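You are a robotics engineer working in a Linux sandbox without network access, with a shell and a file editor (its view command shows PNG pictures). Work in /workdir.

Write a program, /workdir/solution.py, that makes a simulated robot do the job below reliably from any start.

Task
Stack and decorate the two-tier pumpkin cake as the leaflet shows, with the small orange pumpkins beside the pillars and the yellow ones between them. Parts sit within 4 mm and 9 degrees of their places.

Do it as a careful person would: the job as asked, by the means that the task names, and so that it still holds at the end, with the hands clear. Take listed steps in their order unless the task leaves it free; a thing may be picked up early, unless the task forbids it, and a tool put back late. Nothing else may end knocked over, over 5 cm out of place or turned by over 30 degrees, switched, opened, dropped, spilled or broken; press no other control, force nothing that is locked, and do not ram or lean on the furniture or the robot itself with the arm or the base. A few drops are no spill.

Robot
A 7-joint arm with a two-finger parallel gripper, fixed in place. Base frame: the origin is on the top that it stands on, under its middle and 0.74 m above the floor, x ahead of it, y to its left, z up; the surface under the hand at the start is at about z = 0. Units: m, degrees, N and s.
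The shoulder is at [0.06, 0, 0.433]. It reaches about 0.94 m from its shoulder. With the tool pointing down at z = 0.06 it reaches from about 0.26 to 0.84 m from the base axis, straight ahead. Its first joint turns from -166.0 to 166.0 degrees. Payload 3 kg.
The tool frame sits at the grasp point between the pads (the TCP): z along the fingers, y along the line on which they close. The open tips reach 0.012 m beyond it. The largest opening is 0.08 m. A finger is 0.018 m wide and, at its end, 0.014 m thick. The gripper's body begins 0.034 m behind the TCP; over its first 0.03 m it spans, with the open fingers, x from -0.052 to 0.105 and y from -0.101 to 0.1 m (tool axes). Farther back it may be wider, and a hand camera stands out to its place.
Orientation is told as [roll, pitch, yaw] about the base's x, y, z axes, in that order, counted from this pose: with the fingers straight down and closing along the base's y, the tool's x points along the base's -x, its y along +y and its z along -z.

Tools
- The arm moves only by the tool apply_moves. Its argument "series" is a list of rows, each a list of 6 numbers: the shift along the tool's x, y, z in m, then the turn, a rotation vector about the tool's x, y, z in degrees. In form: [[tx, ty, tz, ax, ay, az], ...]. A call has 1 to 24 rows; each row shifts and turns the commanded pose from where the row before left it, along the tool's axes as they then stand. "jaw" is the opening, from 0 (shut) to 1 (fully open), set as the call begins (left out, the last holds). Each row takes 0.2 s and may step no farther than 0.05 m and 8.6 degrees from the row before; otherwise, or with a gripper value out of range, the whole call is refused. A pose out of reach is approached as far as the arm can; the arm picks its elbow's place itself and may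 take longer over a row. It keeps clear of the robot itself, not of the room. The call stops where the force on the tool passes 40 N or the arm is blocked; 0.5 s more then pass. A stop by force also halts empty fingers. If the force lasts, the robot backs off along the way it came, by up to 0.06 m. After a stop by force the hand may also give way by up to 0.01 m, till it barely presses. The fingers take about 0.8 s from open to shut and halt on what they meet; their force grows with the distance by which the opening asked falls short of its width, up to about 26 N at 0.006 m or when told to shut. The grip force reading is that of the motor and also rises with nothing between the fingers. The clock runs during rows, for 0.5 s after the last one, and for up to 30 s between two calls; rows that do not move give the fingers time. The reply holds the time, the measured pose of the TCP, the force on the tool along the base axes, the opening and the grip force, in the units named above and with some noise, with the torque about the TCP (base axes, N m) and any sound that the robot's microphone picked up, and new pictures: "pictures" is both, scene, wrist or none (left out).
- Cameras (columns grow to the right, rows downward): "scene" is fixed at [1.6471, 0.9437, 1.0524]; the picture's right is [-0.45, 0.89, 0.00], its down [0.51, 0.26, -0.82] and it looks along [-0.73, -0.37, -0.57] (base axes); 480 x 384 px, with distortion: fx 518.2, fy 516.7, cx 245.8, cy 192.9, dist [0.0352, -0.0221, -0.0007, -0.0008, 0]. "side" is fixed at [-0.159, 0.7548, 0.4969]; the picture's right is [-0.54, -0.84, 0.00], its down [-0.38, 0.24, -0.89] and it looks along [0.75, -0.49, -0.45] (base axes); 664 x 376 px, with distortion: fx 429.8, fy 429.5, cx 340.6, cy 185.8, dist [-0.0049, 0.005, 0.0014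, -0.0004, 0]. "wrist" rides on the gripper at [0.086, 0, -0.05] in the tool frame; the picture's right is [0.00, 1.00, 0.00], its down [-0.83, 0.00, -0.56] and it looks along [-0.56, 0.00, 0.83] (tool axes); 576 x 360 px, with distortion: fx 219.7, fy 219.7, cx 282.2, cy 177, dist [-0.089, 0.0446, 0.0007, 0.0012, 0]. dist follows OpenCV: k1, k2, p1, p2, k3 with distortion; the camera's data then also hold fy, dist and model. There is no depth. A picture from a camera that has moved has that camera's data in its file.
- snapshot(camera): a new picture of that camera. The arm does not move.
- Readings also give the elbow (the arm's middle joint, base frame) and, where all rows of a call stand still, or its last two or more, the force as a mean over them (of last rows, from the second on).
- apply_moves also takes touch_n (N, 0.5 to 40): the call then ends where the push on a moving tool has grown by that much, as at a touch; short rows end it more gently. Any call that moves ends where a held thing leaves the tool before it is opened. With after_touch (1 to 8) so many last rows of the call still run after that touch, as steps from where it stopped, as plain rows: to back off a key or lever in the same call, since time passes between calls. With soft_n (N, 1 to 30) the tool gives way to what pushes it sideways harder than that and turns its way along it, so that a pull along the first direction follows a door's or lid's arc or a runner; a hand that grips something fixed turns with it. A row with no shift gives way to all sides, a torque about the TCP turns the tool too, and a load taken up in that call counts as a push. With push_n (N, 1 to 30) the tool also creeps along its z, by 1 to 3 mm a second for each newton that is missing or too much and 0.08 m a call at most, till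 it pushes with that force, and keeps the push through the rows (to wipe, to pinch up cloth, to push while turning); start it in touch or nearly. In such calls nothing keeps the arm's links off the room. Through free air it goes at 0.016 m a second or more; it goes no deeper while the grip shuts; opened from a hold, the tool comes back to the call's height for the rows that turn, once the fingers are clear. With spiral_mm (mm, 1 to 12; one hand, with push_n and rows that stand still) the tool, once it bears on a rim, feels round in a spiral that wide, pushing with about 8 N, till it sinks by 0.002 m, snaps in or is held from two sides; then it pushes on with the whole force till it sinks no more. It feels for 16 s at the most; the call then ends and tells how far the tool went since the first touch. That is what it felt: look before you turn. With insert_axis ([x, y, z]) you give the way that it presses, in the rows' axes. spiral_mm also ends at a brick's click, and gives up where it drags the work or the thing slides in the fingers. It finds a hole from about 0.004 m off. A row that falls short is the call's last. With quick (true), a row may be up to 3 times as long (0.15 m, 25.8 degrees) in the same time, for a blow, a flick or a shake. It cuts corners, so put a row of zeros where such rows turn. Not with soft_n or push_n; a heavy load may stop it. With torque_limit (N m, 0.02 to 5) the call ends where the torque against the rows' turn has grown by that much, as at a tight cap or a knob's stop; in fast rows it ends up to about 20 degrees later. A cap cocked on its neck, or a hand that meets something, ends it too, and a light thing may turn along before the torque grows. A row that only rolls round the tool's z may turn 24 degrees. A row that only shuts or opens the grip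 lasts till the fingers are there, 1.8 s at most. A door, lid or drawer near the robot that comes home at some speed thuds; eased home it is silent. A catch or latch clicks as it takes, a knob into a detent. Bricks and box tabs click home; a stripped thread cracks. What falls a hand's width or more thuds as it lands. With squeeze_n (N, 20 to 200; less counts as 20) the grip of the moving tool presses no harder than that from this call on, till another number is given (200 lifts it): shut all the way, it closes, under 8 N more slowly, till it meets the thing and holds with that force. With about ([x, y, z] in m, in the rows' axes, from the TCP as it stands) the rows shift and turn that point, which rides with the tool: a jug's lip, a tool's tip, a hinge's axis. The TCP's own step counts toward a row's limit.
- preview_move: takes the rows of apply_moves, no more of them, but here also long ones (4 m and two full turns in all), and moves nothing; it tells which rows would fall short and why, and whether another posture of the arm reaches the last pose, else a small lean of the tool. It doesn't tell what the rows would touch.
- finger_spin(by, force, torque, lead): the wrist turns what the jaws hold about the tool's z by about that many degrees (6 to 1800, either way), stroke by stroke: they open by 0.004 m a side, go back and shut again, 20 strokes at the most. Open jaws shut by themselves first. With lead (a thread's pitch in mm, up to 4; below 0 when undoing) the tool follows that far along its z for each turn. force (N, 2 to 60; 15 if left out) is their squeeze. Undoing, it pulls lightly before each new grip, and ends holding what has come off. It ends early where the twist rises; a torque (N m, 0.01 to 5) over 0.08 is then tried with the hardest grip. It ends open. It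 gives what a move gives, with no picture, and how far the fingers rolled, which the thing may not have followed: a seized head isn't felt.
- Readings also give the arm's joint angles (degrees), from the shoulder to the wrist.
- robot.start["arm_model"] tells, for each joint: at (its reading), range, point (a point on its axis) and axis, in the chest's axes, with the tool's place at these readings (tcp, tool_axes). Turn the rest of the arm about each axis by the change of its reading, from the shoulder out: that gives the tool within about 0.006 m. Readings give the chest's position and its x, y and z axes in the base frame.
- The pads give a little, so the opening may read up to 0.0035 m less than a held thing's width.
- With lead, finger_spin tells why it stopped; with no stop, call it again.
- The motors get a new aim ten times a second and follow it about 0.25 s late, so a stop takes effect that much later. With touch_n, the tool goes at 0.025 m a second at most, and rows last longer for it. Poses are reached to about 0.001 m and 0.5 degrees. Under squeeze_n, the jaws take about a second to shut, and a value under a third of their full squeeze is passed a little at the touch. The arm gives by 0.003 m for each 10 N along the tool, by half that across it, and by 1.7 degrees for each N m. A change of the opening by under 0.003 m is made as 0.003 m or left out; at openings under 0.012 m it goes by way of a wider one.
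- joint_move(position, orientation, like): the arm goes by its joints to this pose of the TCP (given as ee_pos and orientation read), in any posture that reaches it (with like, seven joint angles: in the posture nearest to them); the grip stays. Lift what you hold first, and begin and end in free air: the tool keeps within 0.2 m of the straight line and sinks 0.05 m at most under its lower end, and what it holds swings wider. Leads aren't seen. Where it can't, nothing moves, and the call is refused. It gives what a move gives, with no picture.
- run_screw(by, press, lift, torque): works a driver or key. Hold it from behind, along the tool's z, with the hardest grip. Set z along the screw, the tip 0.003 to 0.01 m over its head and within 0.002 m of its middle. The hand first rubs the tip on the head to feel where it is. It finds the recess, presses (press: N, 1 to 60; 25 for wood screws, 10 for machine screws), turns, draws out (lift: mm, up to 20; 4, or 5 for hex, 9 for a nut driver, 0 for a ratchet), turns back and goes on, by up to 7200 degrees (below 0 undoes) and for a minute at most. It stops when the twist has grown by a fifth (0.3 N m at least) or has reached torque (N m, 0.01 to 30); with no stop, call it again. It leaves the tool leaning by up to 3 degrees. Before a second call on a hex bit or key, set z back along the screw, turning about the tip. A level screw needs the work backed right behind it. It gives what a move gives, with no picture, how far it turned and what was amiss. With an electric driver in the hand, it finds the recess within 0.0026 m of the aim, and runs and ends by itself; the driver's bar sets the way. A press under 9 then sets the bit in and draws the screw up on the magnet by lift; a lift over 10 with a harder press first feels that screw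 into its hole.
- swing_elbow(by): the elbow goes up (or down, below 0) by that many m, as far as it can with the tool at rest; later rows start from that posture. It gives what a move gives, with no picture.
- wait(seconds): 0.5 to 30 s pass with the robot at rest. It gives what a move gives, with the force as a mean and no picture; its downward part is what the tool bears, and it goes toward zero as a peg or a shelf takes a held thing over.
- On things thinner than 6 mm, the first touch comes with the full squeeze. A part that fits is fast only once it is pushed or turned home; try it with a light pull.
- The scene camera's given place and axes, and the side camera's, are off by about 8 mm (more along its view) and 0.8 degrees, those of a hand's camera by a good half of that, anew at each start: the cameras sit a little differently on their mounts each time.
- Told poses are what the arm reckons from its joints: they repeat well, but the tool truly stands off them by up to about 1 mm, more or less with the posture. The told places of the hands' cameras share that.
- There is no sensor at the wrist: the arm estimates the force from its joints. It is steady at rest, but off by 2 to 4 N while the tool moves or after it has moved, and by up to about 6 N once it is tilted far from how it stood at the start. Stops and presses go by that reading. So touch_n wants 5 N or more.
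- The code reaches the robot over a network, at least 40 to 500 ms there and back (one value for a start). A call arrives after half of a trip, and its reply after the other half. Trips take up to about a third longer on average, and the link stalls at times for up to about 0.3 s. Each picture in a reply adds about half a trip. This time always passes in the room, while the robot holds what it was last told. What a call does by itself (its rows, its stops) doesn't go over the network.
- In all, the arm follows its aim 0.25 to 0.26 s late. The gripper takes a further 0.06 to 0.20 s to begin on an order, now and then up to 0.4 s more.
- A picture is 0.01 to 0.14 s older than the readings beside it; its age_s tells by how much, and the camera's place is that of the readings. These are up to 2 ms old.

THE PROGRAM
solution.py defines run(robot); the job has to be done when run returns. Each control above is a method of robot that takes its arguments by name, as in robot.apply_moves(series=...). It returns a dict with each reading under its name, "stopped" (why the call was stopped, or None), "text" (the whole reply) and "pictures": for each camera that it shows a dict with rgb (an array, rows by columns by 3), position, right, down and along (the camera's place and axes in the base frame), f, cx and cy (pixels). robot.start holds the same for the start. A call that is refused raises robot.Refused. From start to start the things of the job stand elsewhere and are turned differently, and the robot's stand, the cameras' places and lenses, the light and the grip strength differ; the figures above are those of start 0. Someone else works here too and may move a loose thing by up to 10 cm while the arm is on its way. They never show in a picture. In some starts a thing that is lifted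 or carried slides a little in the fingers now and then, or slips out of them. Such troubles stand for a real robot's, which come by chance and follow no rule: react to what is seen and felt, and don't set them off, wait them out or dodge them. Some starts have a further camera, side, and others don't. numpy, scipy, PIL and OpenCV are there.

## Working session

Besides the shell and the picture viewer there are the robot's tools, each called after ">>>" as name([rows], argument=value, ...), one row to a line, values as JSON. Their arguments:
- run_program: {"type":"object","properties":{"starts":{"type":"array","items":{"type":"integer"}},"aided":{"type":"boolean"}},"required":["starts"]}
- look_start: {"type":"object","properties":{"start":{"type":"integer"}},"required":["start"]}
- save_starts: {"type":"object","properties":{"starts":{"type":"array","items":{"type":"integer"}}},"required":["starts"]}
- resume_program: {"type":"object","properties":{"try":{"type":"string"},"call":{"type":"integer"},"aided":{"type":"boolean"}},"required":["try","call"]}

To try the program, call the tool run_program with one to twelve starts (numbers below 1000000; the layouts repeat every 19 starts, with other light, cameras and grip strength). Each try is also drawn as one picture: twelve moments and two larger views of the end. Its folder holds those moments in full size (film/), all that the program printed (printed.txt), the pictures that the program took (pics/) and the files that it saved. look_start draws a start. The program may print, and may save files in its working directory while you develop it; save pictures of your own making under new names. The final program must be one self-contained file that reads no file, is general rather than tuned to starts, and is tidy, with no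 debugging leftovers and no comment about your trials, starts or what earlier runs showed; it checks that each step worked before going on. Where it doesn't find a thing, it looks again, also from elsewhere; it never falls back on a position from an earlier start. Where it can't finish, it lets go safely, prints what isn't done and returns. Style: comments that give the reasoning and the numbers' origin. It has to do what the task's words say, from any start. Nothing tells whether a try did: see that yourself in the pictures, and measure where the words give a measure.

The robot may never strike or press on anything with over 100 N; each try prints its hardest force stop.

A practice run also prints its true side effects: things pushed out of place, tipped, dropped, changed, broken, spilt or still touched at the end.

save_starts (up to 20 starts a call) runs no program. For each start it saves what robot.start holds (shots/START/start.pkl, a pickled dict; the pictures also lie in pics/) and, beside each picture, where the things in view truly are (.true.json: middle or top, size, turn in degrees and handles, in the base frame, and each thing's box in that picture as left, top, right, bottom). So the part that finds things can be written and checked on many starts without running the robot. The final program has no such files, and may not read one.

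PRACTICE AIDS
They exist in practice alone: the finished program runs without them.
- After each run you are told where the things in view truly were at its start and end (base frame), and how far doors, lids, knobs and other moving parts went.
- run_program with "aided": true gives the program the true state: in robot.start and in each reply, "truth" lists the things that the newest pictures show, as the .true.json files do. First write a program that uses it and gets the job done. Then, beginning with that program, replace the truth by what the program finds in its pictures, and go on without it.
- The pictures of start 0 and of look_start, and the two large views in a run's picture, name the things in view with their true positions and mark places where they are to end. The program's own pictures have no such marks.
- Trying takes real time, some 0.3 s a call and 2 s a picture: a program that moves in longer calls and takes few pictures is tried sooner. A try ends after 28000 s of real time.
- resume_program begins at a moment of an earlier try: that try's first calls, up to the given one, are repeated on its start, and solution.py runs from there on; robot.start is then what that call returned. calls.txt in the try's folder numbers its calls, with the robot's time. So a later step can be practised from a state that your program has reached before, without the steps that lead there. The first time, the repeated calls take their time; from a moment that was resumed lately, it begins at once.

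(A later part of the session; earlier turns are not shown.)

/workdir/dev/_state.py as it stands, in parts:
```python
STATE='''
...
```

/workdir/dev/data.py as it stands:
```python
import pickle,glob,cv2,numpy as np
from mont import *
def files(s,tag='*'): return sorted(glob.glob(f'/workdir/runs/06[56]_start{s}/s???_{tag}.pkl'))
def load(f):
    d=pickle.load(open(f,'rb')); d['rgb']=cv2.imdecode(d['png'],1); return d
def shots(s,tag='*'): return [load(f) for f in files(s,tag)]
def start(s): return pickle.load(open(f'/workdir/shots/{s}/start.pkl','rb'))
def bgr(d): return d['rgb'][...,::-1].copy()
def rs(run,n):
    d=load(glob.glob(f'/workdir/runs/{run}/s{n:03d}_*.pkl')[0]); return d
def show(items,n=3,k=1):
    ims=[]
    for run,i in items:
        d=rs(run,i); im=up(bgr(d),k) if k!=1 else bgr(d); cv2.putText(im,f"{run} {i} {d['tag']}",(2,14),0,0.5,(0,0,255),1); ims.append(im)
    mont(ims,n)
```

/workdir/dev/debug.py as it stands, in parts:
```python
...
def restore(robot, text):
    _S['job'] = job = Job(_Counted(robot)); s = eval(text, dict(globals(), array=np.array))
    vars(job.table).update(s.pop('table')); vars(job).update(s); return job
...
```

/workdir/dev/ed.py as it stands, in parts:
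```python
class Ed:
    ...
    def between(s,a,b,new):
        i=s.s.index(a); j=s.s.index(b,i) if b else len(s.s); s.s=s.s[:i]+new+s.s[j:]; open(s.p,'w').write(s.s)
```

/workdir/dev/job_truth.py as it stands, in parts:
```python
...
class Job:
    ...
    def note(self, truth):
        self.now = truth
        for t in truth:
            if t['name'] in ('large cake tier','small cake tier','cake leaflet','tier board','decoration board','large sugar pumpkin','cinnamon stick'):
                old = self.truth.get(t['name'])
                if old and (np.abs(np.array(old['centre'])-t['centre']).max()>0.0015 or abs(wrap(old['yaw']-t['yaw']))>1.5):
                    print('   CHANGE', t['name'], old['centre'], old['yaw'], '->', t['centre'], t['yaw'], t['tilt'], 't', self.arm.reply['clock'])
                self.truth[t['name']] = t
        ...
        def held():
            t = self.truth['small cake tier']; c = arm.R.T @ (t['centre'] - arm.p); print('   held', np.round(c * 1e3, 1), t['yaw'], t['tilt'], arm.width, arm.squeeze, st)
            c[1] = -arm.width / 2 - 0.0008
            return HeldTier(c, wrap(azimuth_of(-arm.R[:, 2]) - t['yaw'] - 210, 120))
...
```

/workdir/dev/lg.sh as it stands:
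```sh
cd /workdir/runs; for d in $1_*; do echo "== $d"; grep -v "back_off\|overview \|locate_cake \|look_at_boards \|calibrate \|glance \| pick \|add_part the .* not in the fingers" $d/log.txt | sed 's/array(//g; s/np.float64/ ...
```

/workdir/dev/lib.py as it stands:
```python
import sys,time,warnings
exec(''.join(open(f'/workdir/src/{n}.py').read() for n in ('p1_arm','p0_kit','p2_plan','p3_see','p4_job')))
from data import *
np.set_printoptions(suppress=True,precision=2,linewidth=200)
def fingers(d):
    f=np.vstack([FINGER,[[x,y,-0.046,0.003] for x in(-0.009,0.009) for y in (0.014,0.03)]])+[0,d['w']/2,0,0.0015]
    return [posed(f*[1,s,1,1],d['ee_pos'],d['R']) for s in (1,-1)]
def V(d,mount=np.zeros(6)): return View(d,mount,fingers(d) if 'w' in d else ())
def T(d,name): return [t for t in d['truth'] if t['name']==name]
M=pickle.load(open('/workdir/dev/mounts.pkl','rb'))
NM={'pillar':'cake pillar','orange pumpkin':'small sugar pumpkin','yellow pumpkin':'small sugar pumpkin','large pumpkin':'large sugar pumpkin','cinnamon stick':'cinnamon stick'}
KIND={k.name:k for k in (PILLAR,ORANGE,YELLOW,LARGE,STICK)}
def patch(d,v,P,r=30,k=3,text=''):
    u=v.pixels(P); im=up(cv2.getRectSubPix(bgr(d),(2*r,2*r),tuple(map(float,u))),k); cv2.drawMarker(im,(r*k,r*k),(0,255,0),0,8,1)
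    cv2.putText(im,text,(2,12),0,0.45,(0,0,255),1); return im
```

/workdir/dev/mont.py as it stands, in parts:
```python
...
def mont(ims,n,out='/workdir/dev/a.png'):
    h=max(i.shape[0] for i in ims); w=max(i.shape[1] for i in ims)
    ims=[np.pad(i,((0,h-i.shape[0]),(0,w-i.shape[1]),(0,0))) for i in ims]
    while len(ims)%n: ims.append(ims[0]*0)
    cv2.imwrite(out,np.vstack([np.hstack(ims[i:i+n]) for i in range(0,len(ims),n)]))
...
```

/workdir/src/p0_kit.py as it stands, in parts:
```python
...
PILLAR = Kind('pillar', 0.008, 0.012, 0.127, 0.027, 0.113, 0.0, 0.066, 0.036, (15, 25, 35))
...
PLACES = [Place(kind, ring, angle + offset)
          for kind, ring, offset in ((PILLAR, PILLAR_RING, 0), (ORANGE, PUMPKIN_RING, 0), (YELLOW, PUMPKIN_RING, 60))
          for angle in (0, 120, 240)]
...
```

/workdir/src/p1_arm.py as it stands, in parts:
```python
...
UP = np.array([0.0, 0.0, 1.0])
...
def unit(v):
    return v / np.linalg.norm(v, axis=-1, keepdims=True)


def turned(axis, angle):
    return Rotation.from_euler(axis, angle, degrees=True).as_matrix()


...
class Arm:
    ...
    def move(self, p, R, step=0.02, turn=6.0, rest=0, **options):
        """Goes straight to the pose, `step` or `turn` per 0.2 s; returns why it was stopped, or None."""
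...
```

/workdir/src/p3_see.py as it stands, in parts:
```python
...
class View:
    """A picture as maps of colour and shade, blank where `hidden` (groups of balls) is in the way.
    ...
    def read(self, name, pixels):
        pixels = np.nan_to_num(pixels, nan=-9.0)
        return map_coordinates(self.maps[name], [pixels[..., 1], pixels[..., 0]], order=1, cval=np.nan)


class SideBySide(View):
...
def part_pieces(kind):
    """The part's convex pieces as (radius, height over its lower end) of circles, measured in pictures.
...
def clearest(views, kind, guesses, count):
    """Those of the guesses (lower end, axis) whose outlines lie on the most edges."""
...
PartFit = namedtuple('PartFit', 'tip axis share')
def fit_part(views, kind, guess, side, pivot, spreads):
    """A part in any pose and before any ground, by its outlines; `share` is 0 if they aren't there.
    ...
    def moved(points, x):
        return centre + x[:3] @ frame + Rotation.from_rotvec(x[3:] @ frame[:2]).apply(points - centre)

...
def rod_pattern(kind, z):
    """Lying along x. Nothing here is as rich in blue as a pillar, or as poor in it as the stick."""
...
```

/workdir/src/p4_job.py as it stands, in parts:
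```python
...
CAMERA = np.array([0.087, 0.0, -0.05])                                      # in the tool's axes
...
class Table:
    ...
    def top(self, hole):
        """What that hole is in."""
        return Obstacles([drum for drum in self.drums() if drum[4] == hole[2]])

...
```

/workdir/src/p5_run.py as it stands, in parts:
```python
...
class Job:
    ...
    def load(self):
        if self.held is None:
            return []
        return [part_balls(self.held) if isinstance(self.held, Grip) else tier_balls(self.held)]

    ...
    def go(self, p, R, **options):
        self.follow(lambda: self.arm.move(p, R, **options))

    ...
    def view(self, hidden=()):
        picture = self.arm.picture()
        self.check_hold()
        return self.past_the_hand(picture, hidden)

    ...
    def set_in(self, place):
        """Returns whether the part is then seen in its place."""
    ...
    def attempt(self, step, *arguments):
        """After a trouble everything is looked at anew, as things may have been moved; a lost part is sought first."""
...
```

View /workdir/dev/a.png

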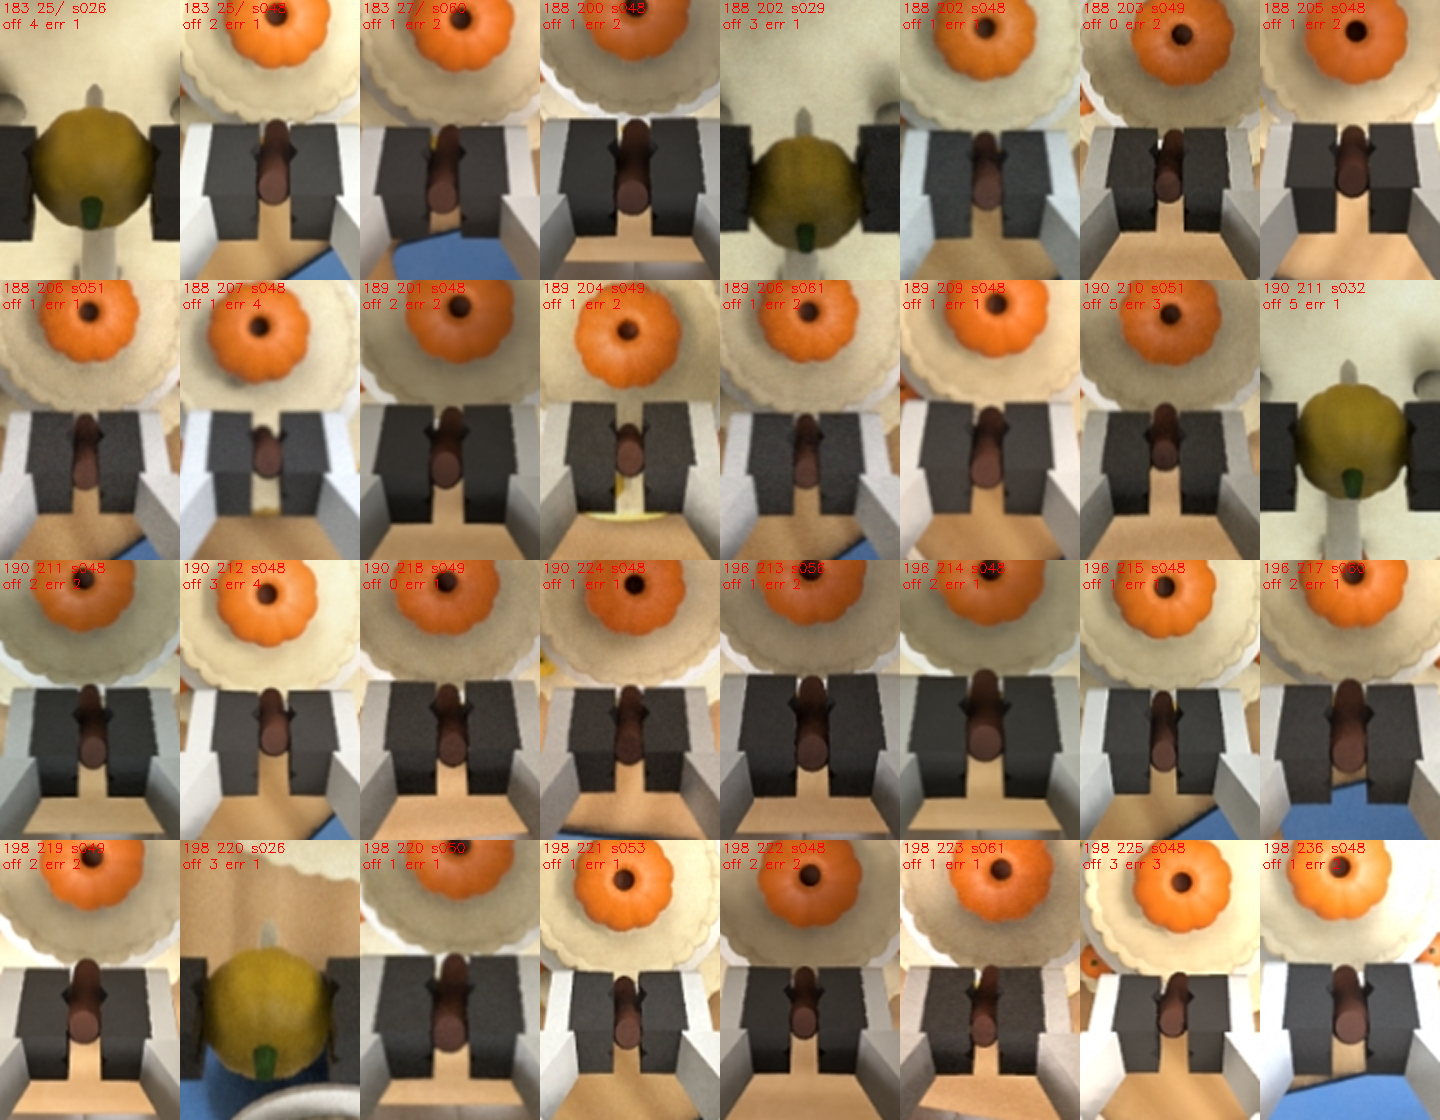

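```bash
cd /workdir/dev; cat > e1.py <<'E'
from ed import Ed
e=Ed('p3_see')
e.between('def fit_held(','def rod_pattern(','''def pillar_slide(view, tip, axis):
    """How far a held pillar has slid from that pose: the first edge across its smooth shaft is its top.

    Shading changes the colour by up to 7 % in a mm, the rim round the mouth by 20 % and more.
    """
    toward = unit(np.cross(np.cross(axis, view.origin - tip), axis))
    arc = [PILLAR.radius * (np.cos(a) * toward + np.sin(a) * np.cross(axis, toward)) for a in np.linspace(-0.4, 0.4, 5)]
    slides = np.arange(0.032, -0.004, -0.0001)
    pixels = view.pixels(tip + (PILLAR.top - PILLAR.foot - slides)[:, None, None] * axis + arc)
    changes = [gaussian_filter1d(np.log(view.read(name, pixels)), 3, axis=0, order=1) / 0.1 for name in 'RGB']
    steep = np.median(np.linalg.norm(changes, axis=0), axis=1) / 3 ** 0.5 > 0.12
    return slides[steep.argmax()] if steep.any() else 0.0


def fit_held(view, kind, p, R, tip, axis):
    """A part in the hand at (p, R), which took it with that tip and axis (tool axes); None if it isn't made out.

    Slid and pitched along the line of sight it looks much the same, so a change has to earn its
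    place: by a tenth more of the outline for each 15 mm that the tip would have moved.
    """
    slides, steps = np.arange(-0.002, kind.top - kind.grip + 0.012, 0.001), 4
    slid = pillar_slide(view, p + R @ tip, R @ axis) if kind is PILLAR else 0.0
    if kind is PILLAR:
        slides, steps = [0.0], 4 + int(slid / 0.003)
        tip = tip - slid * axis * (slid > 0.002)
    pitches = np.degrees(0.003 / (kind.top - kind.foot)) * np.arange(-steps, steps + 1)
    guesses = [(p + R @ turned('y', pitch) @ (tip - slide * axis), R @ turned('y', pitch) @ axis)
               for slide, pitch in itertools.product(slides, pitches)]
    fits = [fit_part([view], kind, guess, R[:, 1], -tip @ axis, [0.001, 0.0007, 0.002, 0.01, 0.04])
            for guess in [(p + R @ tip, R @ axis)] + clearest([view], kind, guesses, 3)]
    best = max(fits, key=lambda fit: fit.share - np.linalg.norm(fit.tip - p - R @ tip) / 0.15)
    if best.share > 0.6:
        return best
    return PartFit(p + R @ tip, R @ axis, 0.0) if slid > 0.002 else None


''')
E
cat ed.py; python e1.py; cat > t53.py <<'E'
from lib import *
fs=sorted(glob.glob('/workdir/runs/18[3789]_*/s*_sightheldpart.pkl')+glob.glob('/workdir/runs/19?_*/s*_sightheldpart.pkl')+glob.glob('/workdir/runs/2??_*/s*_sightheldpart.pkl'))
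es=[]
for f in fs:
    d=load(f); name,tip,axis=d['held']
    if name!='pillar' or '206/s009' in f or '206/s014' in f: continue
    kind=KIND[name];L=kind.top-kind.foot
    p,R=d['ee_pos'],d['R']; v=View(d,d['mount'])
    if abs(axis@unit(CAMERA))>0.8: continue
    ts=T(d,NM[name]); c=p+R@(tip+axis*L/2)
    t=min(ts,key=lambda t:np.linalg.norm(np.array(t['centre'])-c))
    off=R.T@(np.array(t['centre'])-c)
    o=fit_held(v,kind,p,R,tip,axis); e=R.T@(((o.tip+o.axis*L/2) if o else c)-t['centre'])*1e3
    es.append(np.linalg.norm(e))
    if np.linalg.norm(off)>0.003 or es[-1]>3 or not o: print(f[14:-18],off*1e3,e,o and round(o.share,2),o and round(np.degrees(np.arccos(min(1,o.axis@R@axis))),1),{k:t[k] for k in t if k in('tilt','turn')})
print(len(es),np.percentile(es,[50,90,100]))
E
python t53.py
```

```text
class Ed:
    def __init__(s,n): s.p=f'/workdir/src/{n}.py'; s.s=open(s.p).read()
    def __call__(s,a,b):
        assert s.s.count(a)==1,(s.s.count(a),a)
        s.s=s.s.replace(a,b); open(s.p,'w').write(s.s)
    def between(s,a,b,new):
        i=s.s.index(a); j=s.s.index(b,i) if b else len(s.s); s.s=s.s[:i]+new+s.s[j:]; open(s.p,'w').write(s.s)
188_start203/s015 [ 3.49  0.76 18.21] [-2.27  0.49  1.15] 0.84 1.1 {'tilt': 0}
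188_start207/s011 [-1.11  0.18  0.71] [ 1.11 -0.18 -0.71] None None {'tilt': 0}
189_start201/s011 [ 1.81  0.46 -1.  ] [-2.75 -1.08  1.42] 0.74 2.0 {'tilt': 0}
189_start201/s014 [ 3.14 -0.07 -1.03] [-2.07 -0.36  1.99] 0.91 0.6 {'tilt': 0}
196_start216/s012 [ 5.86 -0.41 12.41] [-2.5  -0.44  2.54] 0.82 1.8 {'tilt': 0}
198_start223/s014 [11.35  0.21 21.74] [ 3.94 -0.37 -3.28] 0.73 5.7 {'tilt': 3}
198_start223/s021 [ 1.16  0.95 27.02] [ 3.49 -0.57 -3.64] 0.74 5.5 {'tilt': 3}
198_start232/s009 [-0.68  0.03 -0.65] [ 0.68 -0.03  0.65] None None {'tilt': 0}
198_start232/s015 [ 6.86 -0.   15.67] [ 0.64 -0.14  1.33] 0.86 0.5 {'tilt': 0}
198_start232/s016 [ 0.91  0.32 13.15] [ 7.84 -0.33 -3.52] 0.62 2.1 {'tilt': 6}
198_start232/s023 [-1.65  0.58 12.94] [ 8.26 -0.81 -1.74] 0.0 0.0 {'tilt': 8}
116 [1.31 2.52 8.6 ]
```

```bash
cd /workdir; grep -n "def set_ways" -A42 src/p4_job.py; grep -n "def sinking" -A14 src/p4_job.py; grep -n "def upright" -A8 src/p4_job.py; grep -n "NEAR_MISSES =" -B2 -A3 src/*.py
```

```text
225:def set_ways(grip, hole, top):
226-    """Look from a little way out, come over the hole, sink the part by half at least, open."""
227-    kind = grip.kind
228-    holding, spread = np.vstack([hand_balls(2 * kind.radius), part_balls(grip)]), hand_balls(kind.opening - 0.004)
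229-    for yaw in range(0, 360, 10):
230-        R = upright(grip, yaw)
231-        over = hole - R @ grip.tip
232-        depth = sinking(grip, over, R, top)
233-        look = over + 0.008 * UP + (0.03 * UP if kind is PILLAR else -0.05 * R[:, 2])   # the part mustn't hide the hole
234-        poses = [look, over + 0.008 * UP, over - depth * UP]
235-        balls = [np.vstack([holding, sight_balls(R.T @ (hole - look))]), holding, spread]
236-        if depth > kind.sunk / 2:
237-            yield Way(1 - depth / kind.sunk, [(p, R) for p in poses], balls, yaw)
238-
239-
240-# The small tier is wider than the jaws open and its plate is too thin to carry it in a pinch, so it
241-# is taken as a sandwich: one finger under the plate, the other on the icing. The hand is 0.2 m tall
242-# this way round and can only get under the plate pitched by 29 degrees; the lower finger then tips
243-# the tier on its pedestal. Each stage is (distance of the lower pad's heel from the pedestal's axis,
244-# its height, the hand's pitch). The tip stops 3 mm short of the pedestal, and the last stage is such
245-# that the tier lies parallel to the fingers when the upper pad arrives, else that pad levers it out.
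246-HEEL = np.array([0.0, -FULL_OPENING / 2, -0.005])
247-SCOOP = [(0.097, 0.066, 36), (0.077, 0.0505, 34), (0.065, 0.0495, 31), (0.056, 0.0495, 29),
248-         (0.050, 0.0515, 27.5), (0.0495, 0.058, 22), (0.047, 0.060, 19.5)]
249-LIFT = [(0.006, 18), (0.012, 17), (0.03, 14), (0.13, 14)]       # (rise, pitch) with the tier in the grip
250-# The upper pad only gets wholly onto the icing if the tier overhangs toward the hand. Its pegs
251-# stand 11 mm off the pedestal, so this much is free.
252-OVERHANG = 0.008
253-# The cake pushes back with 0.6 N for each mm under 53 mm and dents from 7 N on; with less than
254-# 2.5 N the tier's weight levers it out of the grip. This width gives 3 to 4 N.
255-SANDWICH, SANDWICH_FORCE, SPONGE_STIFFNESS = 0.0475, 3.2, 600.0
256-JAW_GIVE = 0.006        # how far the jaws stay short of their order at the full squeeze
257-
258-# The tier in that grip, in the tool's axes: the middle of its underside and its axis, and the
259-# hand's azimuth from a peg.
260-HeldTier = namedtuple('HeldTier', 'middle axis offset')
261-WELL_HELD = HeldTier(np.array([0.0, -TIER_HEIGHT / 2, 0.041]), np.array([0.0, 1.0, 0.0]), 60.0)
262-
263-
264-def tier_balls(held):
265-    """The plate's rim, the circle of the pegs' tips and the cake."""
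266-    forward = unit(np.cross([1, 0, 0], held.axis))
267-    rim = circle(1, 0, 24) @ [np.cross(held.axis, forward), forward, held.axis]
217:def sinking(grip, over, R, top):
218-    """How deep the part is pushed in from the pose `over`. The fit is loose, so it settles the rest by itself.
219-
220-    The hand stays 2.5 mm off the drum `top`, and the part 3.5 mm off the bottom of its hole.
221-    """
222-    return min(grip.kind.sunk - 0.0035, top.gap(posed(hand_balls(grip.kind.opening), over, R)) - 0.0025)
223-
224-
225-def set_ways(grip, hole, top):
226-    """Look from a little way out, come over the hole, sink the part by half at least, open."""
227-    kind = grip.kind
228-    holding, spread = np.vstack([hand_balls(2 * kind.radius), part_balls(grip)]), hand_balls(kind.opening - 0.004)
229-    for yaw in range(0, 360, 10):
230-        R = upright(grip, yaw)
231-        over = hole - R @ grip.tip
207:def upright(grip, yaw):
208-    """The tool's axes with which the held part stands upright."""
209-    R = leaning(yaw, lean_of(grip.axis))
210-    return Rotation.align_vectors([UP], [R @ grip.axis])[0].as_matrix() @ R
211-
212-
213-# A hole catches a tip from 2 mm off; a ring of tries that far apart covers 4 mm.
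214-NEAR_MISSES = np.array([np.zeros(3)] + [0.0025 * heading(angle) for angle in (0, 180, 60, 240, 120, 300)])
215-
src/p4_job.py-212-
src/p4_job.py-213-# A hole catches a tip from 2 mm off; a ring of tries that far apart covers 4 mm.
src/p4_job.py:214:NEAR_MISSES = np.array([np.zeros(3)] + [0.0025 * heading(angle) for angle in (0, 180, 60, 240, 120, 300)])
src/p4_job.py-215-
src/p4_job.py-216-
src/p4_job.py-217-def sinking(grip, over, R, top):
```

```bash
cd /workdir/dev; cat > t54.py <<'E'
from lib import *
ims=[]
for run,n in [('198_start232',15),('198_start232',16),('198_start232',23),('198_start223',14),('198_start223',21),('196_start216',12),('188_start203',15)]:
    d=rs(run,n); name,tip,axis=d['held']; kind=KIND[name];L=0.115
    p,R=d['ee_pos'],d['R']; v=View(d,d['mount'])
    o=fit_held(v,kind,p,R,tip,axis)
    im=up(bgr(d)[30:300,247:317],3)
    ts=T(d,NM[name]); c=p+R@(tip+axis*L/2)
    t=min(ts,key=lambda t:np.linalg.norm(np.array(t['centre'])-c))
    if n==16: print(t)
    for P,col in ((p+R@tip,(0,255,0)),(o.tip,(0,0,255)),(np.array(t['centre']),(255,0,0))):
        u=(v.pixels(P)-[247,30]+0.5)*3; cv2.drawMarker(im,tuple(map(int,u)),col,0,8,1)
    ims.append(im)
mont(ims,7)
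E
python t54.py
```

```text
{'name': 'cake pillar', 'centre': [0.426, 0.282, 0.162], 'size': [0.016, 0.016, 0.115], 'yaw': -113.0, 'tilt': 6, 'foot_top_z': [0.104, 0.221]}
```

View /workdir/dev/a.png

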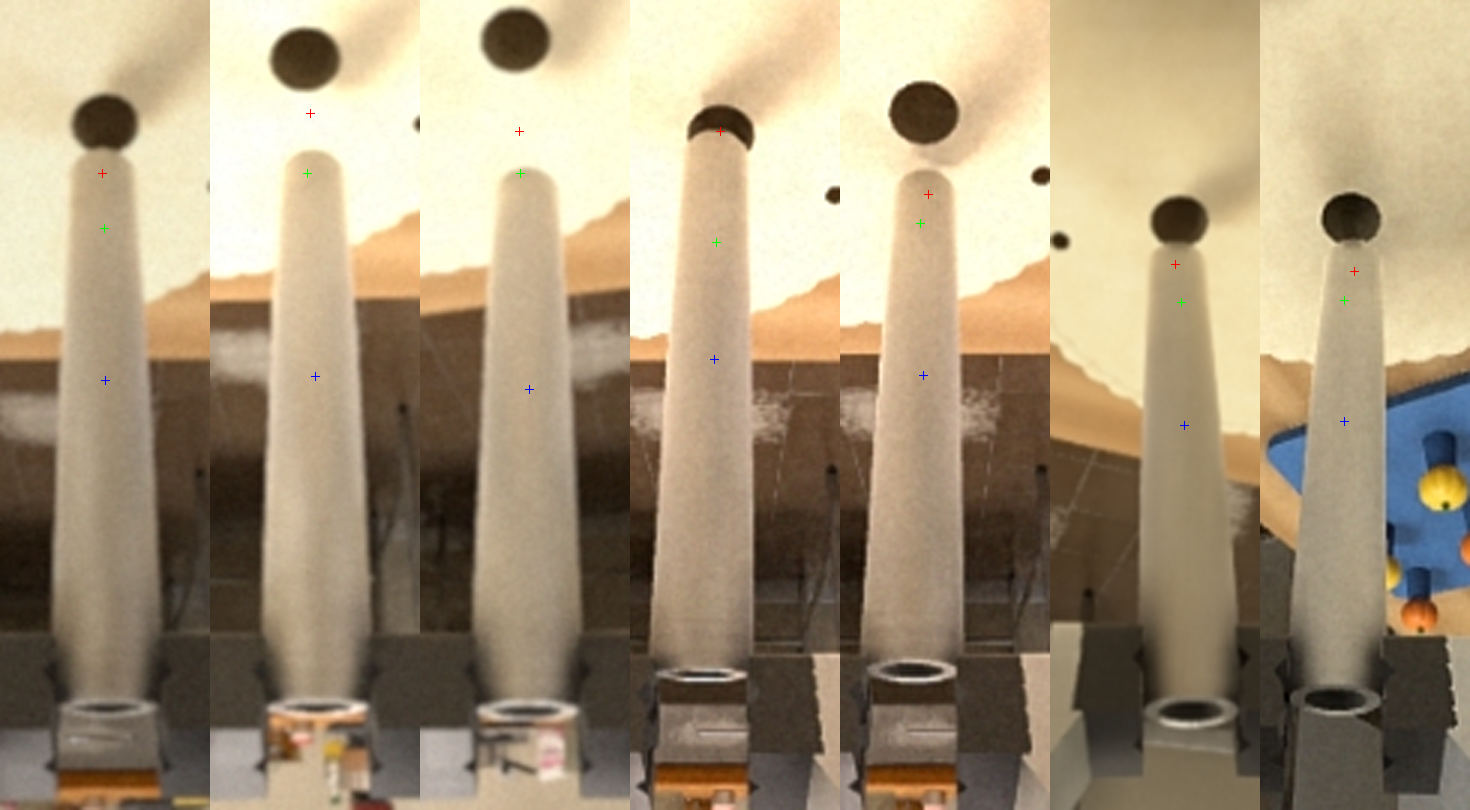

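```bash
cd /workdir/dev; cat > t55.py <<'E'
from lib import *
fs=sorted(glob.glob('/workdir/runs/18[3789]_*/s*_sightheldpart.pkl')+glob.glob('/workdir/runs/19?_*/s*_sightheldpart.pkl')+glob.glob('/workdir/runs/2??_*/s*_sightheldpart.pkl'))
out=[];ims=[]
for f in fs:
    d=load(f); name,tip,axis=d['held']
    if name!='pillar' or '206/s009' in f or '206/s014' in f: continue
    p,R=d['ee_pos'],d['R']; v=View(d,d['mount'])
    if abs(axis@unit(CAMERA))>0.8: continue
    slid=pillar_slide(v,p+R@tip,R@axis); tip=tip-slid*axis*(slid>0.002)
    toward=unit(np.cross(np.cross(axis,CAMERA),axis)); side=np.cross(axis,toward)
    arc=tip+np.array([0.0068*(np.cos(a)*toward+np.sin(a)*side) for a in np.linspace(-.5,.5,5)])
    sgn=np.sign(np.cross([0,1,0],tip)@toward)
    pit=np.arange(-14,14.01,0.1)
    px=v.pixels(np.array([p+arc@(R@turned('y',sgn*a)).T for a in pit]))
    ch=[gaussian_filter1d(np.log(v.read(c,px)),3,axis=0,order=1)*10 for c in 'RGB']
    g=np.median(np.linalg.norm(ch,axis=0),axis=1)/3**.5
    i=np.argmax(g>0.045); 
    while i+1<len(g) and g[i+1]>g[i]: i+=1
    out.append((pit[i],g[:max(1,i-15)].max(),g[i]))
    if abs(pit[i])>1.5 or g[i]<0.07:
        print(f[14:-18],round(slid*1e3),np.round(out[-1],3))
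        u=v.pixels(p+R@tip); im=up(cv2.getRectSubPix(bgr(d),(50,80),tuple(map(float,u))),3)
        q=(px[i,2]-u+[24.5,39.5]+0.5)*3; cv2.drawMarker(im,tuple(map(int,q)),(0,0,255),0,8,1); cv2.putText(im,f[23:26]+' '+f[-22:-18],(2,12),0,0.45,(0,0,255),1); ims.append(im)
a=np.array(out); print(len(a),np.percentile(a[:,0],[5,25,50,75,95]),np.percentile(a[:,1],[50,90,100]).round(3)*100,np.percentile(a[:,2],[0,5,25,50]))
mont(ims[:30],10)
E
python t55.py
```

```text
187_start9/s012 0 [0.3  0.01 0.06]
188_start203/s009 1 [6.   0.03 0.66]
189_start209/s008 0 [-1.6   0.02  0.24]
190_start218/s012 -1 [-1.4   0.02  0.06]
198_start221/s009 0 [-0.1   0.02  0.05]
198_start223/s014 24 [2.2  0.04 1.35]
198_start223/s021 24 [-5.4   0.04  0.27]
198_start232/s009 -1 [-0.7   0.02  0.06]
198_start232/s012 0 [0.4  0.02 0.05]
198_start232/s016 13 [-5.9   0.02  0.25]
198_start232/s023 13 [-8.3   0.02  0.22]
116 [-1.2  -0.5  -0.    0.5   0.92] [ 2.   2.7 10.4] [0.05 0.08 0.18 0.24]
```

View /workdir/dev/a.png

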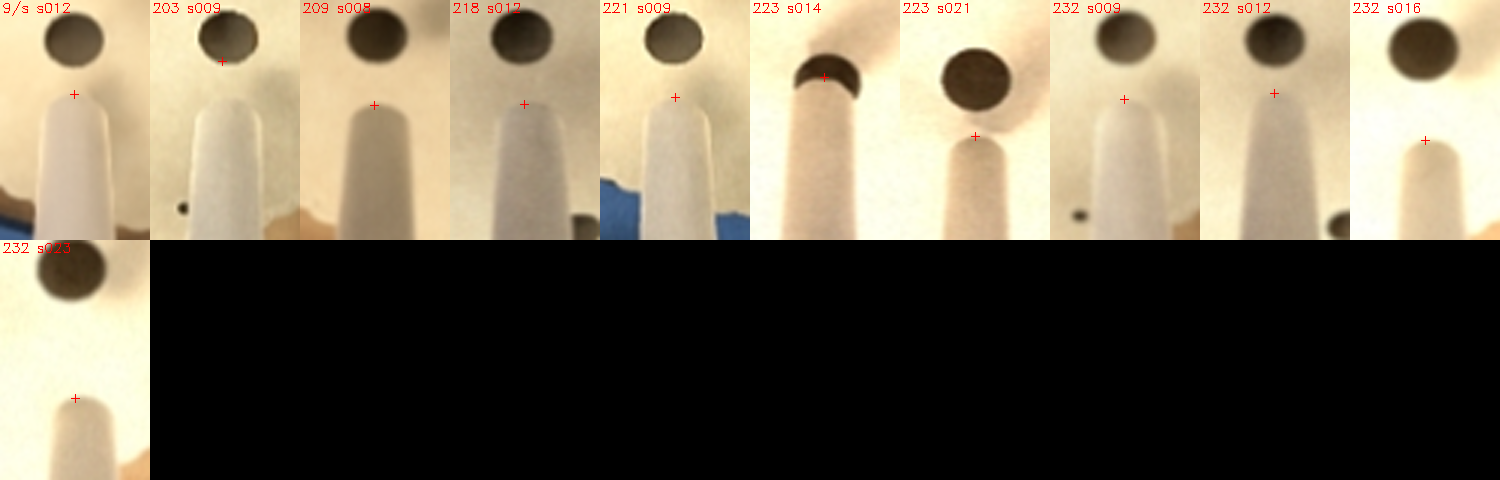

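```bash
cd /workdir/dev; cat > e1.py <<'E'
from ed import Ed
e=Ed('p3_see')
e.between('def pillar_slide(','def rod_pattern(','''def first_edge(view, steps, rows, least):
    """The step at which the colour first changes sharply, by the share `least` from one row of points to the next."""
    pixels = view.pixels(np.array(rows))
    changes = [gaussian_filter1d(np.log(view.read(name, pixels)), 3, axis=0, order=1) for name in 'RGB']
    steep = np.median(np.linalg.norm(changes, axis=0), axis=1) / 3 ** 0.5
    return next((step for step, here, beyond in zip(steps, steep, steep[1:]) if here > max(least, beyond)), 0.0)


def pillar_ends(view, p, R, tip, axis):
    """Where a held pillar has slid to, as tip and axis in the tool's axes; None if it hasn't slid by 2 mm.

    Its shaft is smooth, so the first edges across it are its ends: the top tells the slide, the tip
    the pitch. The limits are a third over what the shading alone comes to.
    """
    toward = unit(np.cross(np.cross(axis, CAMERA), axis))
    arc = np.array([np.cos(a) * toward + np.sin(a) * np.cross(axis, toward) for a in np.linspace(-0.45, 0.45, 5)])
    (tip_radius, _), _, (top_radius, length) = part_pieces(PILLAR)[0]
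    slides, pitches = np.arange(0.032, -0.004, -0.0001), np.arange(-14, 14, 0.1)
    slide = first_edge(view, slides, [p + (tip + (length - s) * axis + top_radius * arc) @ R.T for s in slides], 0.011)
    if slide < 0.002:
        return None
    tip = tip - slide * axis
    pitch = first_edge(view, pitches, [p + (tip + tip_radius * arc) @ (R @ turned('y', a)).T for a in pitches], 0.004)
    return turned('y', pitch) @ tip, turned('y', pitch) @ axis


def fit_held(view, kind, p, R, tip, axis):
    """A part in the hand at (p, R), which took it with that tip and axis (tool axes); None if it isn't made out.

    Slid and pitched along the line of sight it looks much the same, so a change has to earn its
    place: by a tenth more of the outline for each 15 mm that the tip would have moved.
    """
    slid = pillar_ends(view, p, R, tip, axis) if kind is PILLAR else None
    tip, axis = slid or (tip, axis)
    slides = [0.0] if kind is PILLAR else np.arange(-0.002, kind.top - kind.grip + 0.012, 0.001)
    pitches = np.degrees(0.003 / (kind.top - kind.foot)) * np.arange(-4, 5)
    guesses = [(p + R @ turned('y', pitch) @ (tip - slide * axis), R @ turned('y', pitch) @ axis)
               for slide, pitch in itertools.product(slides, pitches)]
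    fits = [fit_part([view], kind, guess, R[:, 1], -tip @ axis, [0.001, 0.0007, 0.002, 0.01, 0.04])
            for guess in [(p + R @ tip, R @ axis)] + clearest([view], kind, guesses, 3)]
    best = max(fits, key=lambda fit: fit.share - np.linalg.norm(fit.tip - p - R @ tip) / 0.15)
    if best.share > 0.6:
        return best
    return slid and PartFit(p + R @ tip, R @ axis, 0.0)


''')
E
python e1.py; python t53.py; grep -n "CAMERA =" ../src/*.py; grep -n "def turned" -A3 ../src/p1_arm.py; grep -n "def pick_ways" -A22 ../src/p4_job.py
```

```text
188_start203/s015 [ 3.49  0.76 18.21] [-0.13  0.57  0.19] 0.79 1.0 {'tilt': 0}
188_start207/s011 [-1.11  0.18  0.71] [ 1.11 -0.18 -0.71] None None {'tilt': 0}
189_start201/s011 [ 1.81  0.46 -1.  ] [-2.75 -1.08  1.42] 0.74 2.0 {'tilt': 0}
189_start201/s014 [ 3.14 -0.07 -1.03] [-2.07 -0.36  1.99] 0.91 0.6 {'tilt': 0}
196_start216/s012 [ 5.86 -0.41 12.41] [-2.19 -0.42  2.25] 0.76 1.5 {'tilt': 0}
198_start223/s014 [11.35  0.21 21.74] [ 3.94 -0.26 -3.18] 0.68 5.7 {'tilt': 3}
198_start223/s021 [ 1.16  0.95 27.02] [ 3.47 -0.57 -3.54] 0.75 5.5 {'tilt': 3}
198_start232/s009 [-0.68  0.03 -0.65] [ 0.68 -0.03  0.65] None None {'tilt': 0}
198_start232/s015 [ 6.86 -0.   15.67] [ 0.82 -0.1   1.15] 0.86 0.4 {'tilt': 0}
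198_start232/s016 [ 0.91  0.32 13.15] [ 1.28 -0.45 -0.67] 0.71 7.2 {'tilt': 6}
198_start232/s023 [-1.65  0.58 12.94] [-0.07 -0.02  1.88] 0.65 7.5 {'tilt': 8}
116 [1.3  2.33 5.07]
../src/p4_job.py:5:CAMERA = np.array([0.087, 0.0, -0.05])                                      # in the tool's axes
57:def turned(axis, angle):
58-    return Rotation.from_euler(axis, angle, degrees=True).as_matrix()
59-
60-
122:def pick_ways(kind, spot):
123-    """Out of its holder."""
124-    for (rank, lean), yaw in itertools.product(enumerate(kind.leans), range(0, 360, 15 if kind is not STICK else 6)):
125-        R = leaning(yaw, lean)
126-        grasp = at_height(spot, kind.grip) - kind.short * R[:, 2]
127-        grip = Grip(kind, R.T @ (at_height(spot, kind.foot) - grasp), R.T @ UP, kind.opening)
128-        sight = sight_balls(R.T @ (at_height(spot, kind.top) - grasp) + [0, 0, 0.06])
129-        yield taking(grip, grasp, R, kind.holder - kind.foot + 0.002, 0.1 * rank, sight)
130-
131-
132-def lean_of(axis):
133-    """The hand's lean at which a part with that axis (tool axes) stands upright."""
134-    return np.degrees(np.arctan2(-axis[0], -axis[2]))
135-
136-
137-LAYING_LEANS = (-45, 25)    # beyond these the camera, or the box opposite it, meets the ground before the fingers
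138-
139-
140-def awkwardness(grip):
141-    """At the cake the hand can lean by 60 degrees and list by 10. Held otherwise, a pumpkin has to be laid down again,
142-    if possible on its pick, as only from there it can be taken well."""
143-    lean = lean_of(grip.axis)
144-    if grip.kind in RODS or abs(lean) < 61 and abs(grip.axis[1]) < 0.18:
```

```bash
cd /workdir/dev; cat > e1.py <<'E'
from ed import Ed
e=Ed('p3_see')
e("toward = unit(np.cross(np.cross(axis, CAMERA), axis))","toward = unit(np.cross(np.cross(axis, (view.origin - p) @ R), axis))")
e.between('def fit_held(','def rod_pattern(','''def fit_held(view, kind, p, R, tip, axis):
    """A part in the hand at (p, R), which took it with that tip and axis (tool axes); None if it isn't made out.

    Slid and pitched along the line of sight it looks much the same, so a change has to earn its
    place: by a tenth more of the outline for each 15 mm that the tip would have moved.
    """
    def refined(guess):
        return fit_part([view], kind, guess, R[:, 1], -tip @ axis, [0.001, 0.0007, 0.002, 0.01, 0.04])

    ends = pillar_ends(view, p, R, tip, axis) if kind is PILLAR else None
    if ends:
        return refined((p + R @ ends[0], R @ ends[1]))
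    slides = [0.0] if kind is PILLAR else np.arange(-0.002, kind.top - kind.grip + 0.012, 0.001)
    pitches = np.degrees(0.003 / (kind.top - kind.foot)) * np.arange(-4, 5)
    guesses = [(p + R @ turned('y', pitch) @ (tip - slide * axis), R @ turned('y', pitch) @ axis)
               for slide, pitch in itertools.product(slides, pitches)]
    fits = map(refined, [(p + R @ tip, R @ axis)] + clearest([view], kind, guesses, 3))
    best = max(fits, key=lambda fit: fit.share - np.linalg.norm(fit.tip - p - R @ tip) / 0.15)
    return best if best.share > 0.6 else None


''')
e=Ed('p5_run')
e.between('    def enters(','    def set_in(','''    def slide(self):
        return np.linalg.norm(self.held.tip - self.origin.note.tip)

    def enters(self, over, R):
        """Sinks the tip 8 mm, feeling at rest after each step, as the force is unsteady on the move.

        A tip beside the hole meets 1.5 to 3 N for each mm, so these steps end under the 7 N that dent.
        After a slide the tip's height is off by up to a fifth of it, so the steps begin that much higher.
        """
        arm, start = self.arm, 0.002 + min(0.005, self.slide() / 5)
        self.go(over + start * UP, R, step=0.004, rest=2)
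        force, sag = arm.force[2], arm.p[2] - over[2] - start
        for depth in (*np.arange(0.0014 - start, -0.001, 0.0014), -0.0003, 0.001, 0.0023, 0.0037, 0.0055, 0.008):
            self.go(over - depth * UP, R, rest=2)
            if arm.force[2] - force > 3.2 or arm.p[2] - (over[2] - depth) - sag > 0.0015:
                self.go(over + (start + 0.003) * UP, R)
                return False
        return True

''')
e("0.02 + np.linalg.norm(self.held.tip - self.origin.note.tip))","0.02 + self.slide())")
E
python e1.py; python t53.py; cd ..; sh dev/lg.sh 198_start232 2>/dev/null | sed -n 1,40p | cut -c1-200; ls runs/198_start232/state* | head -20
```

```text
188_start203/s015 [ 3.49  0.76 18.21] [-0.2   0.61  0.3 ] 0.71 0.8 {'tilt': 0}
188_start207/s011 [-1.11  0.18  0.71] [ 1.11 -0.18 -0.71] None None {'tilt': 0}
189_start201/s011 [ 1.81  0.46 -1.  ] [-2.75 -1.08  1.42] 0.74 2.0 {'tilt': 0}
189_start201/s014 [ 3.14 -0.07 -1.03] [-2.07 -0.36  1.99] 0.91 0.6 {'tilt': 0}
196_start216/s012 [ 5.86 -0.41 12.41] [-1.83 -0.42  1.9 ] 0.7 1.2 {'tilt': 0}
198_start223/s014 [11.35  0.21 21.74] [ 0.94 -0.94 -1.44] 0.6 2.6 {'tilt': 3}
198_start223/s021 [ 1.16  0.95 27.02] [ 2.78 -0.68 -2.79] 0.76 4.9 {'tilt': 3}
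198_start232/s009 [-0.68  0.03 -0.65] [ 0.68 -0.03  0.65] None None {'tilt': 0}
198_start232/s015 [ 6.86 -0.   15.67] [ 0.78 -0.11  1.18] 0.85 0.4 {'tilt': 0}
198_start232/s016 [ 0.91  0.32 13.15] [0.36 0.18 0.56] 0.62 6.2 {'tilt': 6}
198_start232/s023 [-1.65  0.58 12.94] [-0.25  0.    2.07] 0.65 7.3 {'tilt': 8}
116 [1.27 2.3  3.99]
== 198_start232_*
runs/198_start232/state000_survey.txt
runs/198_start232/state016_add_part.txt
runs/198_start232/state024_set_in.txt
runs/198_start232/state048_add_part.txt
runs/198_start232/state056_set_in.txt
runs/198_start232/state077_add_part.txt
runs/198_start232/state085_set_in.txt
runs/198_start232/state149_survey.txt
runs/198_start232/state201_add_part.txt
runs/198_start232/state201_set_in.txt
runs/198_start232/state284_survey.txt
runs/198_start232/state304_add_part.txt
runs/198_start232/state323_set_in.txt
runs/198_start232/state352_add_part.txt
runs/198_start232/state360_set_in.txt
runs/198_start232/state385_add_part.txt
runs/198_start232/state395_set_in.txt
runs/198_start232/state419_add_part.txt
runs/198_start232/state428_set_in.txt
runs/198_start232/state452_add_part.txt
```

```bash
cd /workdir; cat dev/mkr.sh dev/mk.sh dev/lg.sh; cat dev/debug.py | head -120; cat dev/e.py
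```

```text
# mkr.sh statefile script
cd /workdir; (echo "STATE='''"; cat $1; echo "'''.strip()") > dev/_state.py; sh dev/mk.sh dev/debug.py dev/_state.py $2
cd /workdir; cat src/p1_arm.py src/p0_kit.py src/p2_plan.py src/p3_see.py src/p4_job.py src/p5_run.py "$@" > solution.py; python -m py_compile solution.py
cd /workdir/runs; for d in $1_*; do echo "== $d"; grep -v "back_off\|overview \|locate_cake \|look_at_boards \|calibrate \|glance \| pick \|add_part the .* not in the fingers" $d/log.txt | sed 's/array(//g; s/np.float64//g; s/  */ /g; s/stopped in //; s/the force on the tool changed by as much as was aske/TOUCH/' | cut -d' ' -f2- | cut -c1-140; done


# ---- development wrapper (not part of the final program)
import pickle, sys, time, traceback, warnings
np.set_printoptions(suppress=True, precision=1, linewidth=200)
QUIET = False; _log = open('log.txt', 'w'); _all = open('all.txt', 'w'); _S = dict(n=0, calls=0, job=None, truth={})
def L(*a):
    j = _S['job']; print('%5.0f c%d' % (j.arm.reply['clock'], _S['calls']), *a, file=_log, flush=True)
class _Counted:
    def __init__(s, r): s._r = r; s.start = r.start; s.Refused = r.Refused
    def __getattr__(s, n):
        f = getattr(s._r, n)
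        def g(**k):
            r = f(**k); _S['calls'] += 1
            if n != 'snapshot': print(_S['calls'], n[:5], len(k.get('series', [])), 'jaw %.4f' % (k['jaw'] * .08) if 'jaw' in k else '', r['clock'], r['ee_pos'], r['orientation'], r['contact_force'], r['grip_width'], r['grip_force'], (r.get('stopped') or '')[:40], [round(a) for a in r['joint angles']], file=_all, flush=True)
            j = _S['job']
            if j and j.table.leaflet and j.table.cake and _S['calls'] > 3 and n != 'snapshot':
                ob = j.table.obstacles(); b = forearm_balls(*j.planner.kin.forward(np.array(r['joint angles']))[2:]); gg = (ob.gap(b), ob.room_gap(b))
                if gg[0] < 0.003 or gg[1] < -0.005: L('   TIGHT', n[:5], np.round(np.array(gg) * 1e3), r['joint angles'])
            if r.get('stopped'): L('   STOP', n, r['stopped'][:70], r.get('contact_force'))
            for key in ('sound', 'sounds'):
                if r.get(key): L('   SOUND', r[key])
            return r
        return g
_pic = Arm.picture
def _picture(self):
    pic = _pic(self); f = sys._getframe(1); names = []
    while f: names.append(f.f_code.co_name); f = f.f_back
    tag = [n for n in names if n not in ('view', 'look_at', 'w', '<genexpr>', '<lambda>', '<listcomp>')][0].replace('_', '')
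    j = _S['job']; d = dict(pic); del d['rgb']
    d.update(ee_pos=self.p, R=self.R, truth=self.reply.get('truth'), w=self.width, tag=tag, mount=j.mount, png=cv2.imencode('.png', pic['rgb'])[1],
             held=j.held and ((j.held.kind.name, j.held.tip, j.held.axis) if isinstance(j.held, Grip) else tuple(j.held)))
    pickle.dump(d, open(f"s{_S['n']:03d}_{tag}.pkl", 'wb')); _S['n'] += 1; _S['now'] = d['truth'] or []
    for t in _S['now']:
        if t['name'] in ('large cake tier', 'cake leaflet', 'tier board', 'decoration board', 'small cake tier'):
            o = _S['truth'].get(t['name']); _S['truth'][t['name']] = t
            if o and t['name'] != 'small cake tier' and (np.abs(np.array(o['centre']) - t['centre']).max() > 0.0015 or abs(wrap(o['yaw'] - t['yaw'])) > 1.5):
                L('   CHANGE', t['name'], o['centre'], o['yaw'], '->', t['centre'], t['yaw'])
    return pic
Arm.picture = _picture
_NM = {'pillar': 'cake pillar', 'orange pumpkin': 'small sugar pumpkin', 'yellow pumpkin': 'small sugar pumpkin', 'large pumpkin': 'large sugar pumpkin', 'cinnamon stick': 'cinnamon stick'}
def _near(kind, p):
    c = [t for t in _S.get('now', []) if t['name'] == _NM[kind.name]]
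    return min(c, key=lambda t: np.linalg.norm(np.array(t['centre']) - p)) if c else None
def _inhand(j):
    g = j.held; k = g.kind; m = j.arm.p + j.arm.R @ (g.tip + g.axis * (k.top - k.foot) / 2); t = _near(k, m)
    return t and (j.arm.R.T @ (t['centre'] - m) * 1e3, t['tilt'])
def _lying(k, f):
    m = f.tip + f.axis * (k.top - k.foot) / 2; t = _near(k, m)
    return t and (m * 1e3, 'err', (t['centre'] - m) * 1e3, 'tilt', round(np.degrees(np.arccos(f.axis[2]))), t['tilt'], 'share', round(f.share, 2))
def _tier(j):
    t = _S['truth'].get('small cake tier'); return t and (t['centre'], t['yaw'], t['tilt'])
def _placed(j, r, place):
    h = j.table.cake.hole(place) if place.ring else at_height(j.table.cake.middle, 0.2); t = _near(place.kind, h)
    return t and ((t['centre'] - h)[:2] * 1e3, t['foot_top_z'], t['tilt'])
_after = dict(
    glance=lambda j, r: (j.table.cake, j.table.leaflet), overview=lambda j, r: (j.table.cake.middle * 1e3, j.table.leaflet.middle * 1e3, [len(p) for p in j.table.patches]),
    calibrate=lambda j, r: (j.mount * 1e3, j.table.cake.middle * 1e3, round(j.table.cake.yaw, 1)), locate_cake=lambda j, r: (j.table.cake.middle * 1e3, round(j.table.cake.yaw, 1)),
    look_at_boards=lambda j, r: ([k.name for k in j.missing()], len(j.table.waiting), j.table.tier is not None, 'pics', _S['n']),
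    pick=lambda j, r, k: (k.name, j.arm.width, np.round(j.arm.q)), come_over=lambda j, r, p: (_inhand(j), 'slid', (j.held.tip - j.origin.note.tip) * 1e3, (j.held.axis - j.origin.note.axis) * 57.3), enters=lambda j, r, *a: r or None or 'MISS',
    find_fallen=lambda j, r, k: (k.name, _lying(k, r[0])), pick_up=lambda j, r, k: (j.arm.width, round(lean_of(j.held.axis)), j.held.tip * 1e3), confirm=lambda j, r, p: '', check_holder=lambda j, r: j.lost_at is None, add_part=lambda j, r, p: True, survey=lambda j, r: True,
    set_in=_placed, measure_tier=lambda j, r: ((j.table.tier - j.table.board.middle) * 1e3, round(j.table.board.yaw, 1), _tier(j)),
    sight_held_tier=lambda j, r: (j.held.middle * 1e3, j.held.axis * 57.3, round(j.held.offset), j.arm.width, j.arm.squeeze, _tier(j), np.round(j.arm.q)),
    sandwich_force=lambda j, r: (j.sandwich, j.arm.width, round(r, 1)), return_tier=lambda j, r: '', stack_tier=lambda j, r: _tier(j), put_back=lambda j, r: '', back_off=lambda j, r: '')
def _wrap(name, after):
    f = getattr(Job, name)
    def w(self, *a, **k):
        try: r = f(self, *a, **k)
        except Exception as e:
            if not getattr(e, 'told', 0):
                e.told = 1; L('TROUBLE in', name, e, 'pic', _S['n'] - 1); QUIET or print("TROUBLE", name, str(e)[:60])
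                if not isinstance(e, Trouble): print('EXCEPTION'); L(traceback.format_exc())
            raise
        try: s = after(self, r, *a)
        except Exception as e: s = repr(e)
        if s is not True or name == 'check_holder': L(name, *(s if isinstance(s, tuple) else [s]))
        return r
    setattr(Job, name, w)
for _n, _a in _after.items():
    if hasattr(Job, _n): _wrap(_n, _a)
def run(robot):
    _S['job'] = job = Job(_Counted(robot)); t0 = time.process_time()
    job.run(); L('END cpu %.0f' % (time.process_time() - t0))
for _n in ('PILLAR', 'ORANGE', 'YELLOW', 'LARGE', 'STICK'): _S[globals()[_n].name] = _n
Kind.__repr__ = lambda k: _S[k.name]
def _save(name):
    f = getattr(Job, name)
    def w(self, *a):
        with np.printoptions(precision=7, threshold=99999, suppress=True):
            open(f"state{_S['calls']:03d}_{name}.txt", 'w').write(repr(dict(table=vars(self.table), mount=self.mount, calibrated=self.calibrated, held=self.held, origin=self.origin and self.origin._replace(balls=[np.array([[0, 0, 0, 0.]])] * 5), lost_at=self.lost_at, strength=self.strength)))
        return f(self, *a)
    setattr(Job, name, w)
for _n in ('add_part', 'stack_tier', 'take_tier', 'set_in', 'survey', 'sight_held_tier'): _save(_n)
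def restore(robot, text):
    _S['job'] = job = Job(_Counted(robot)); s = eval(text, dict(globals(), array=np.array))
    vars(job.table).update(s.pop('table')); vars(job).update(s); return job
def tr(robot, name='small cake tier'):
    for c in ('wrist', 'scene'):
        o = [t for t in robot.snapshot(camera=c)['truth'] if t['name'] == name]
        if o: return o[0]
QUIET=False
```

```bash
cd /workdir; cat > dev/e.py <<'E'
QUIET=False
def run(robot):
    job=restore(robot,STATE)
    for place in PLACES[:3]:
        if place not in job.table.filled: job.attempt(job.add_part, place)
E
sh dev/mkr.sh runs/198_start223/state082_set_in.txt dev/e.py
```

```text
(no output)
```

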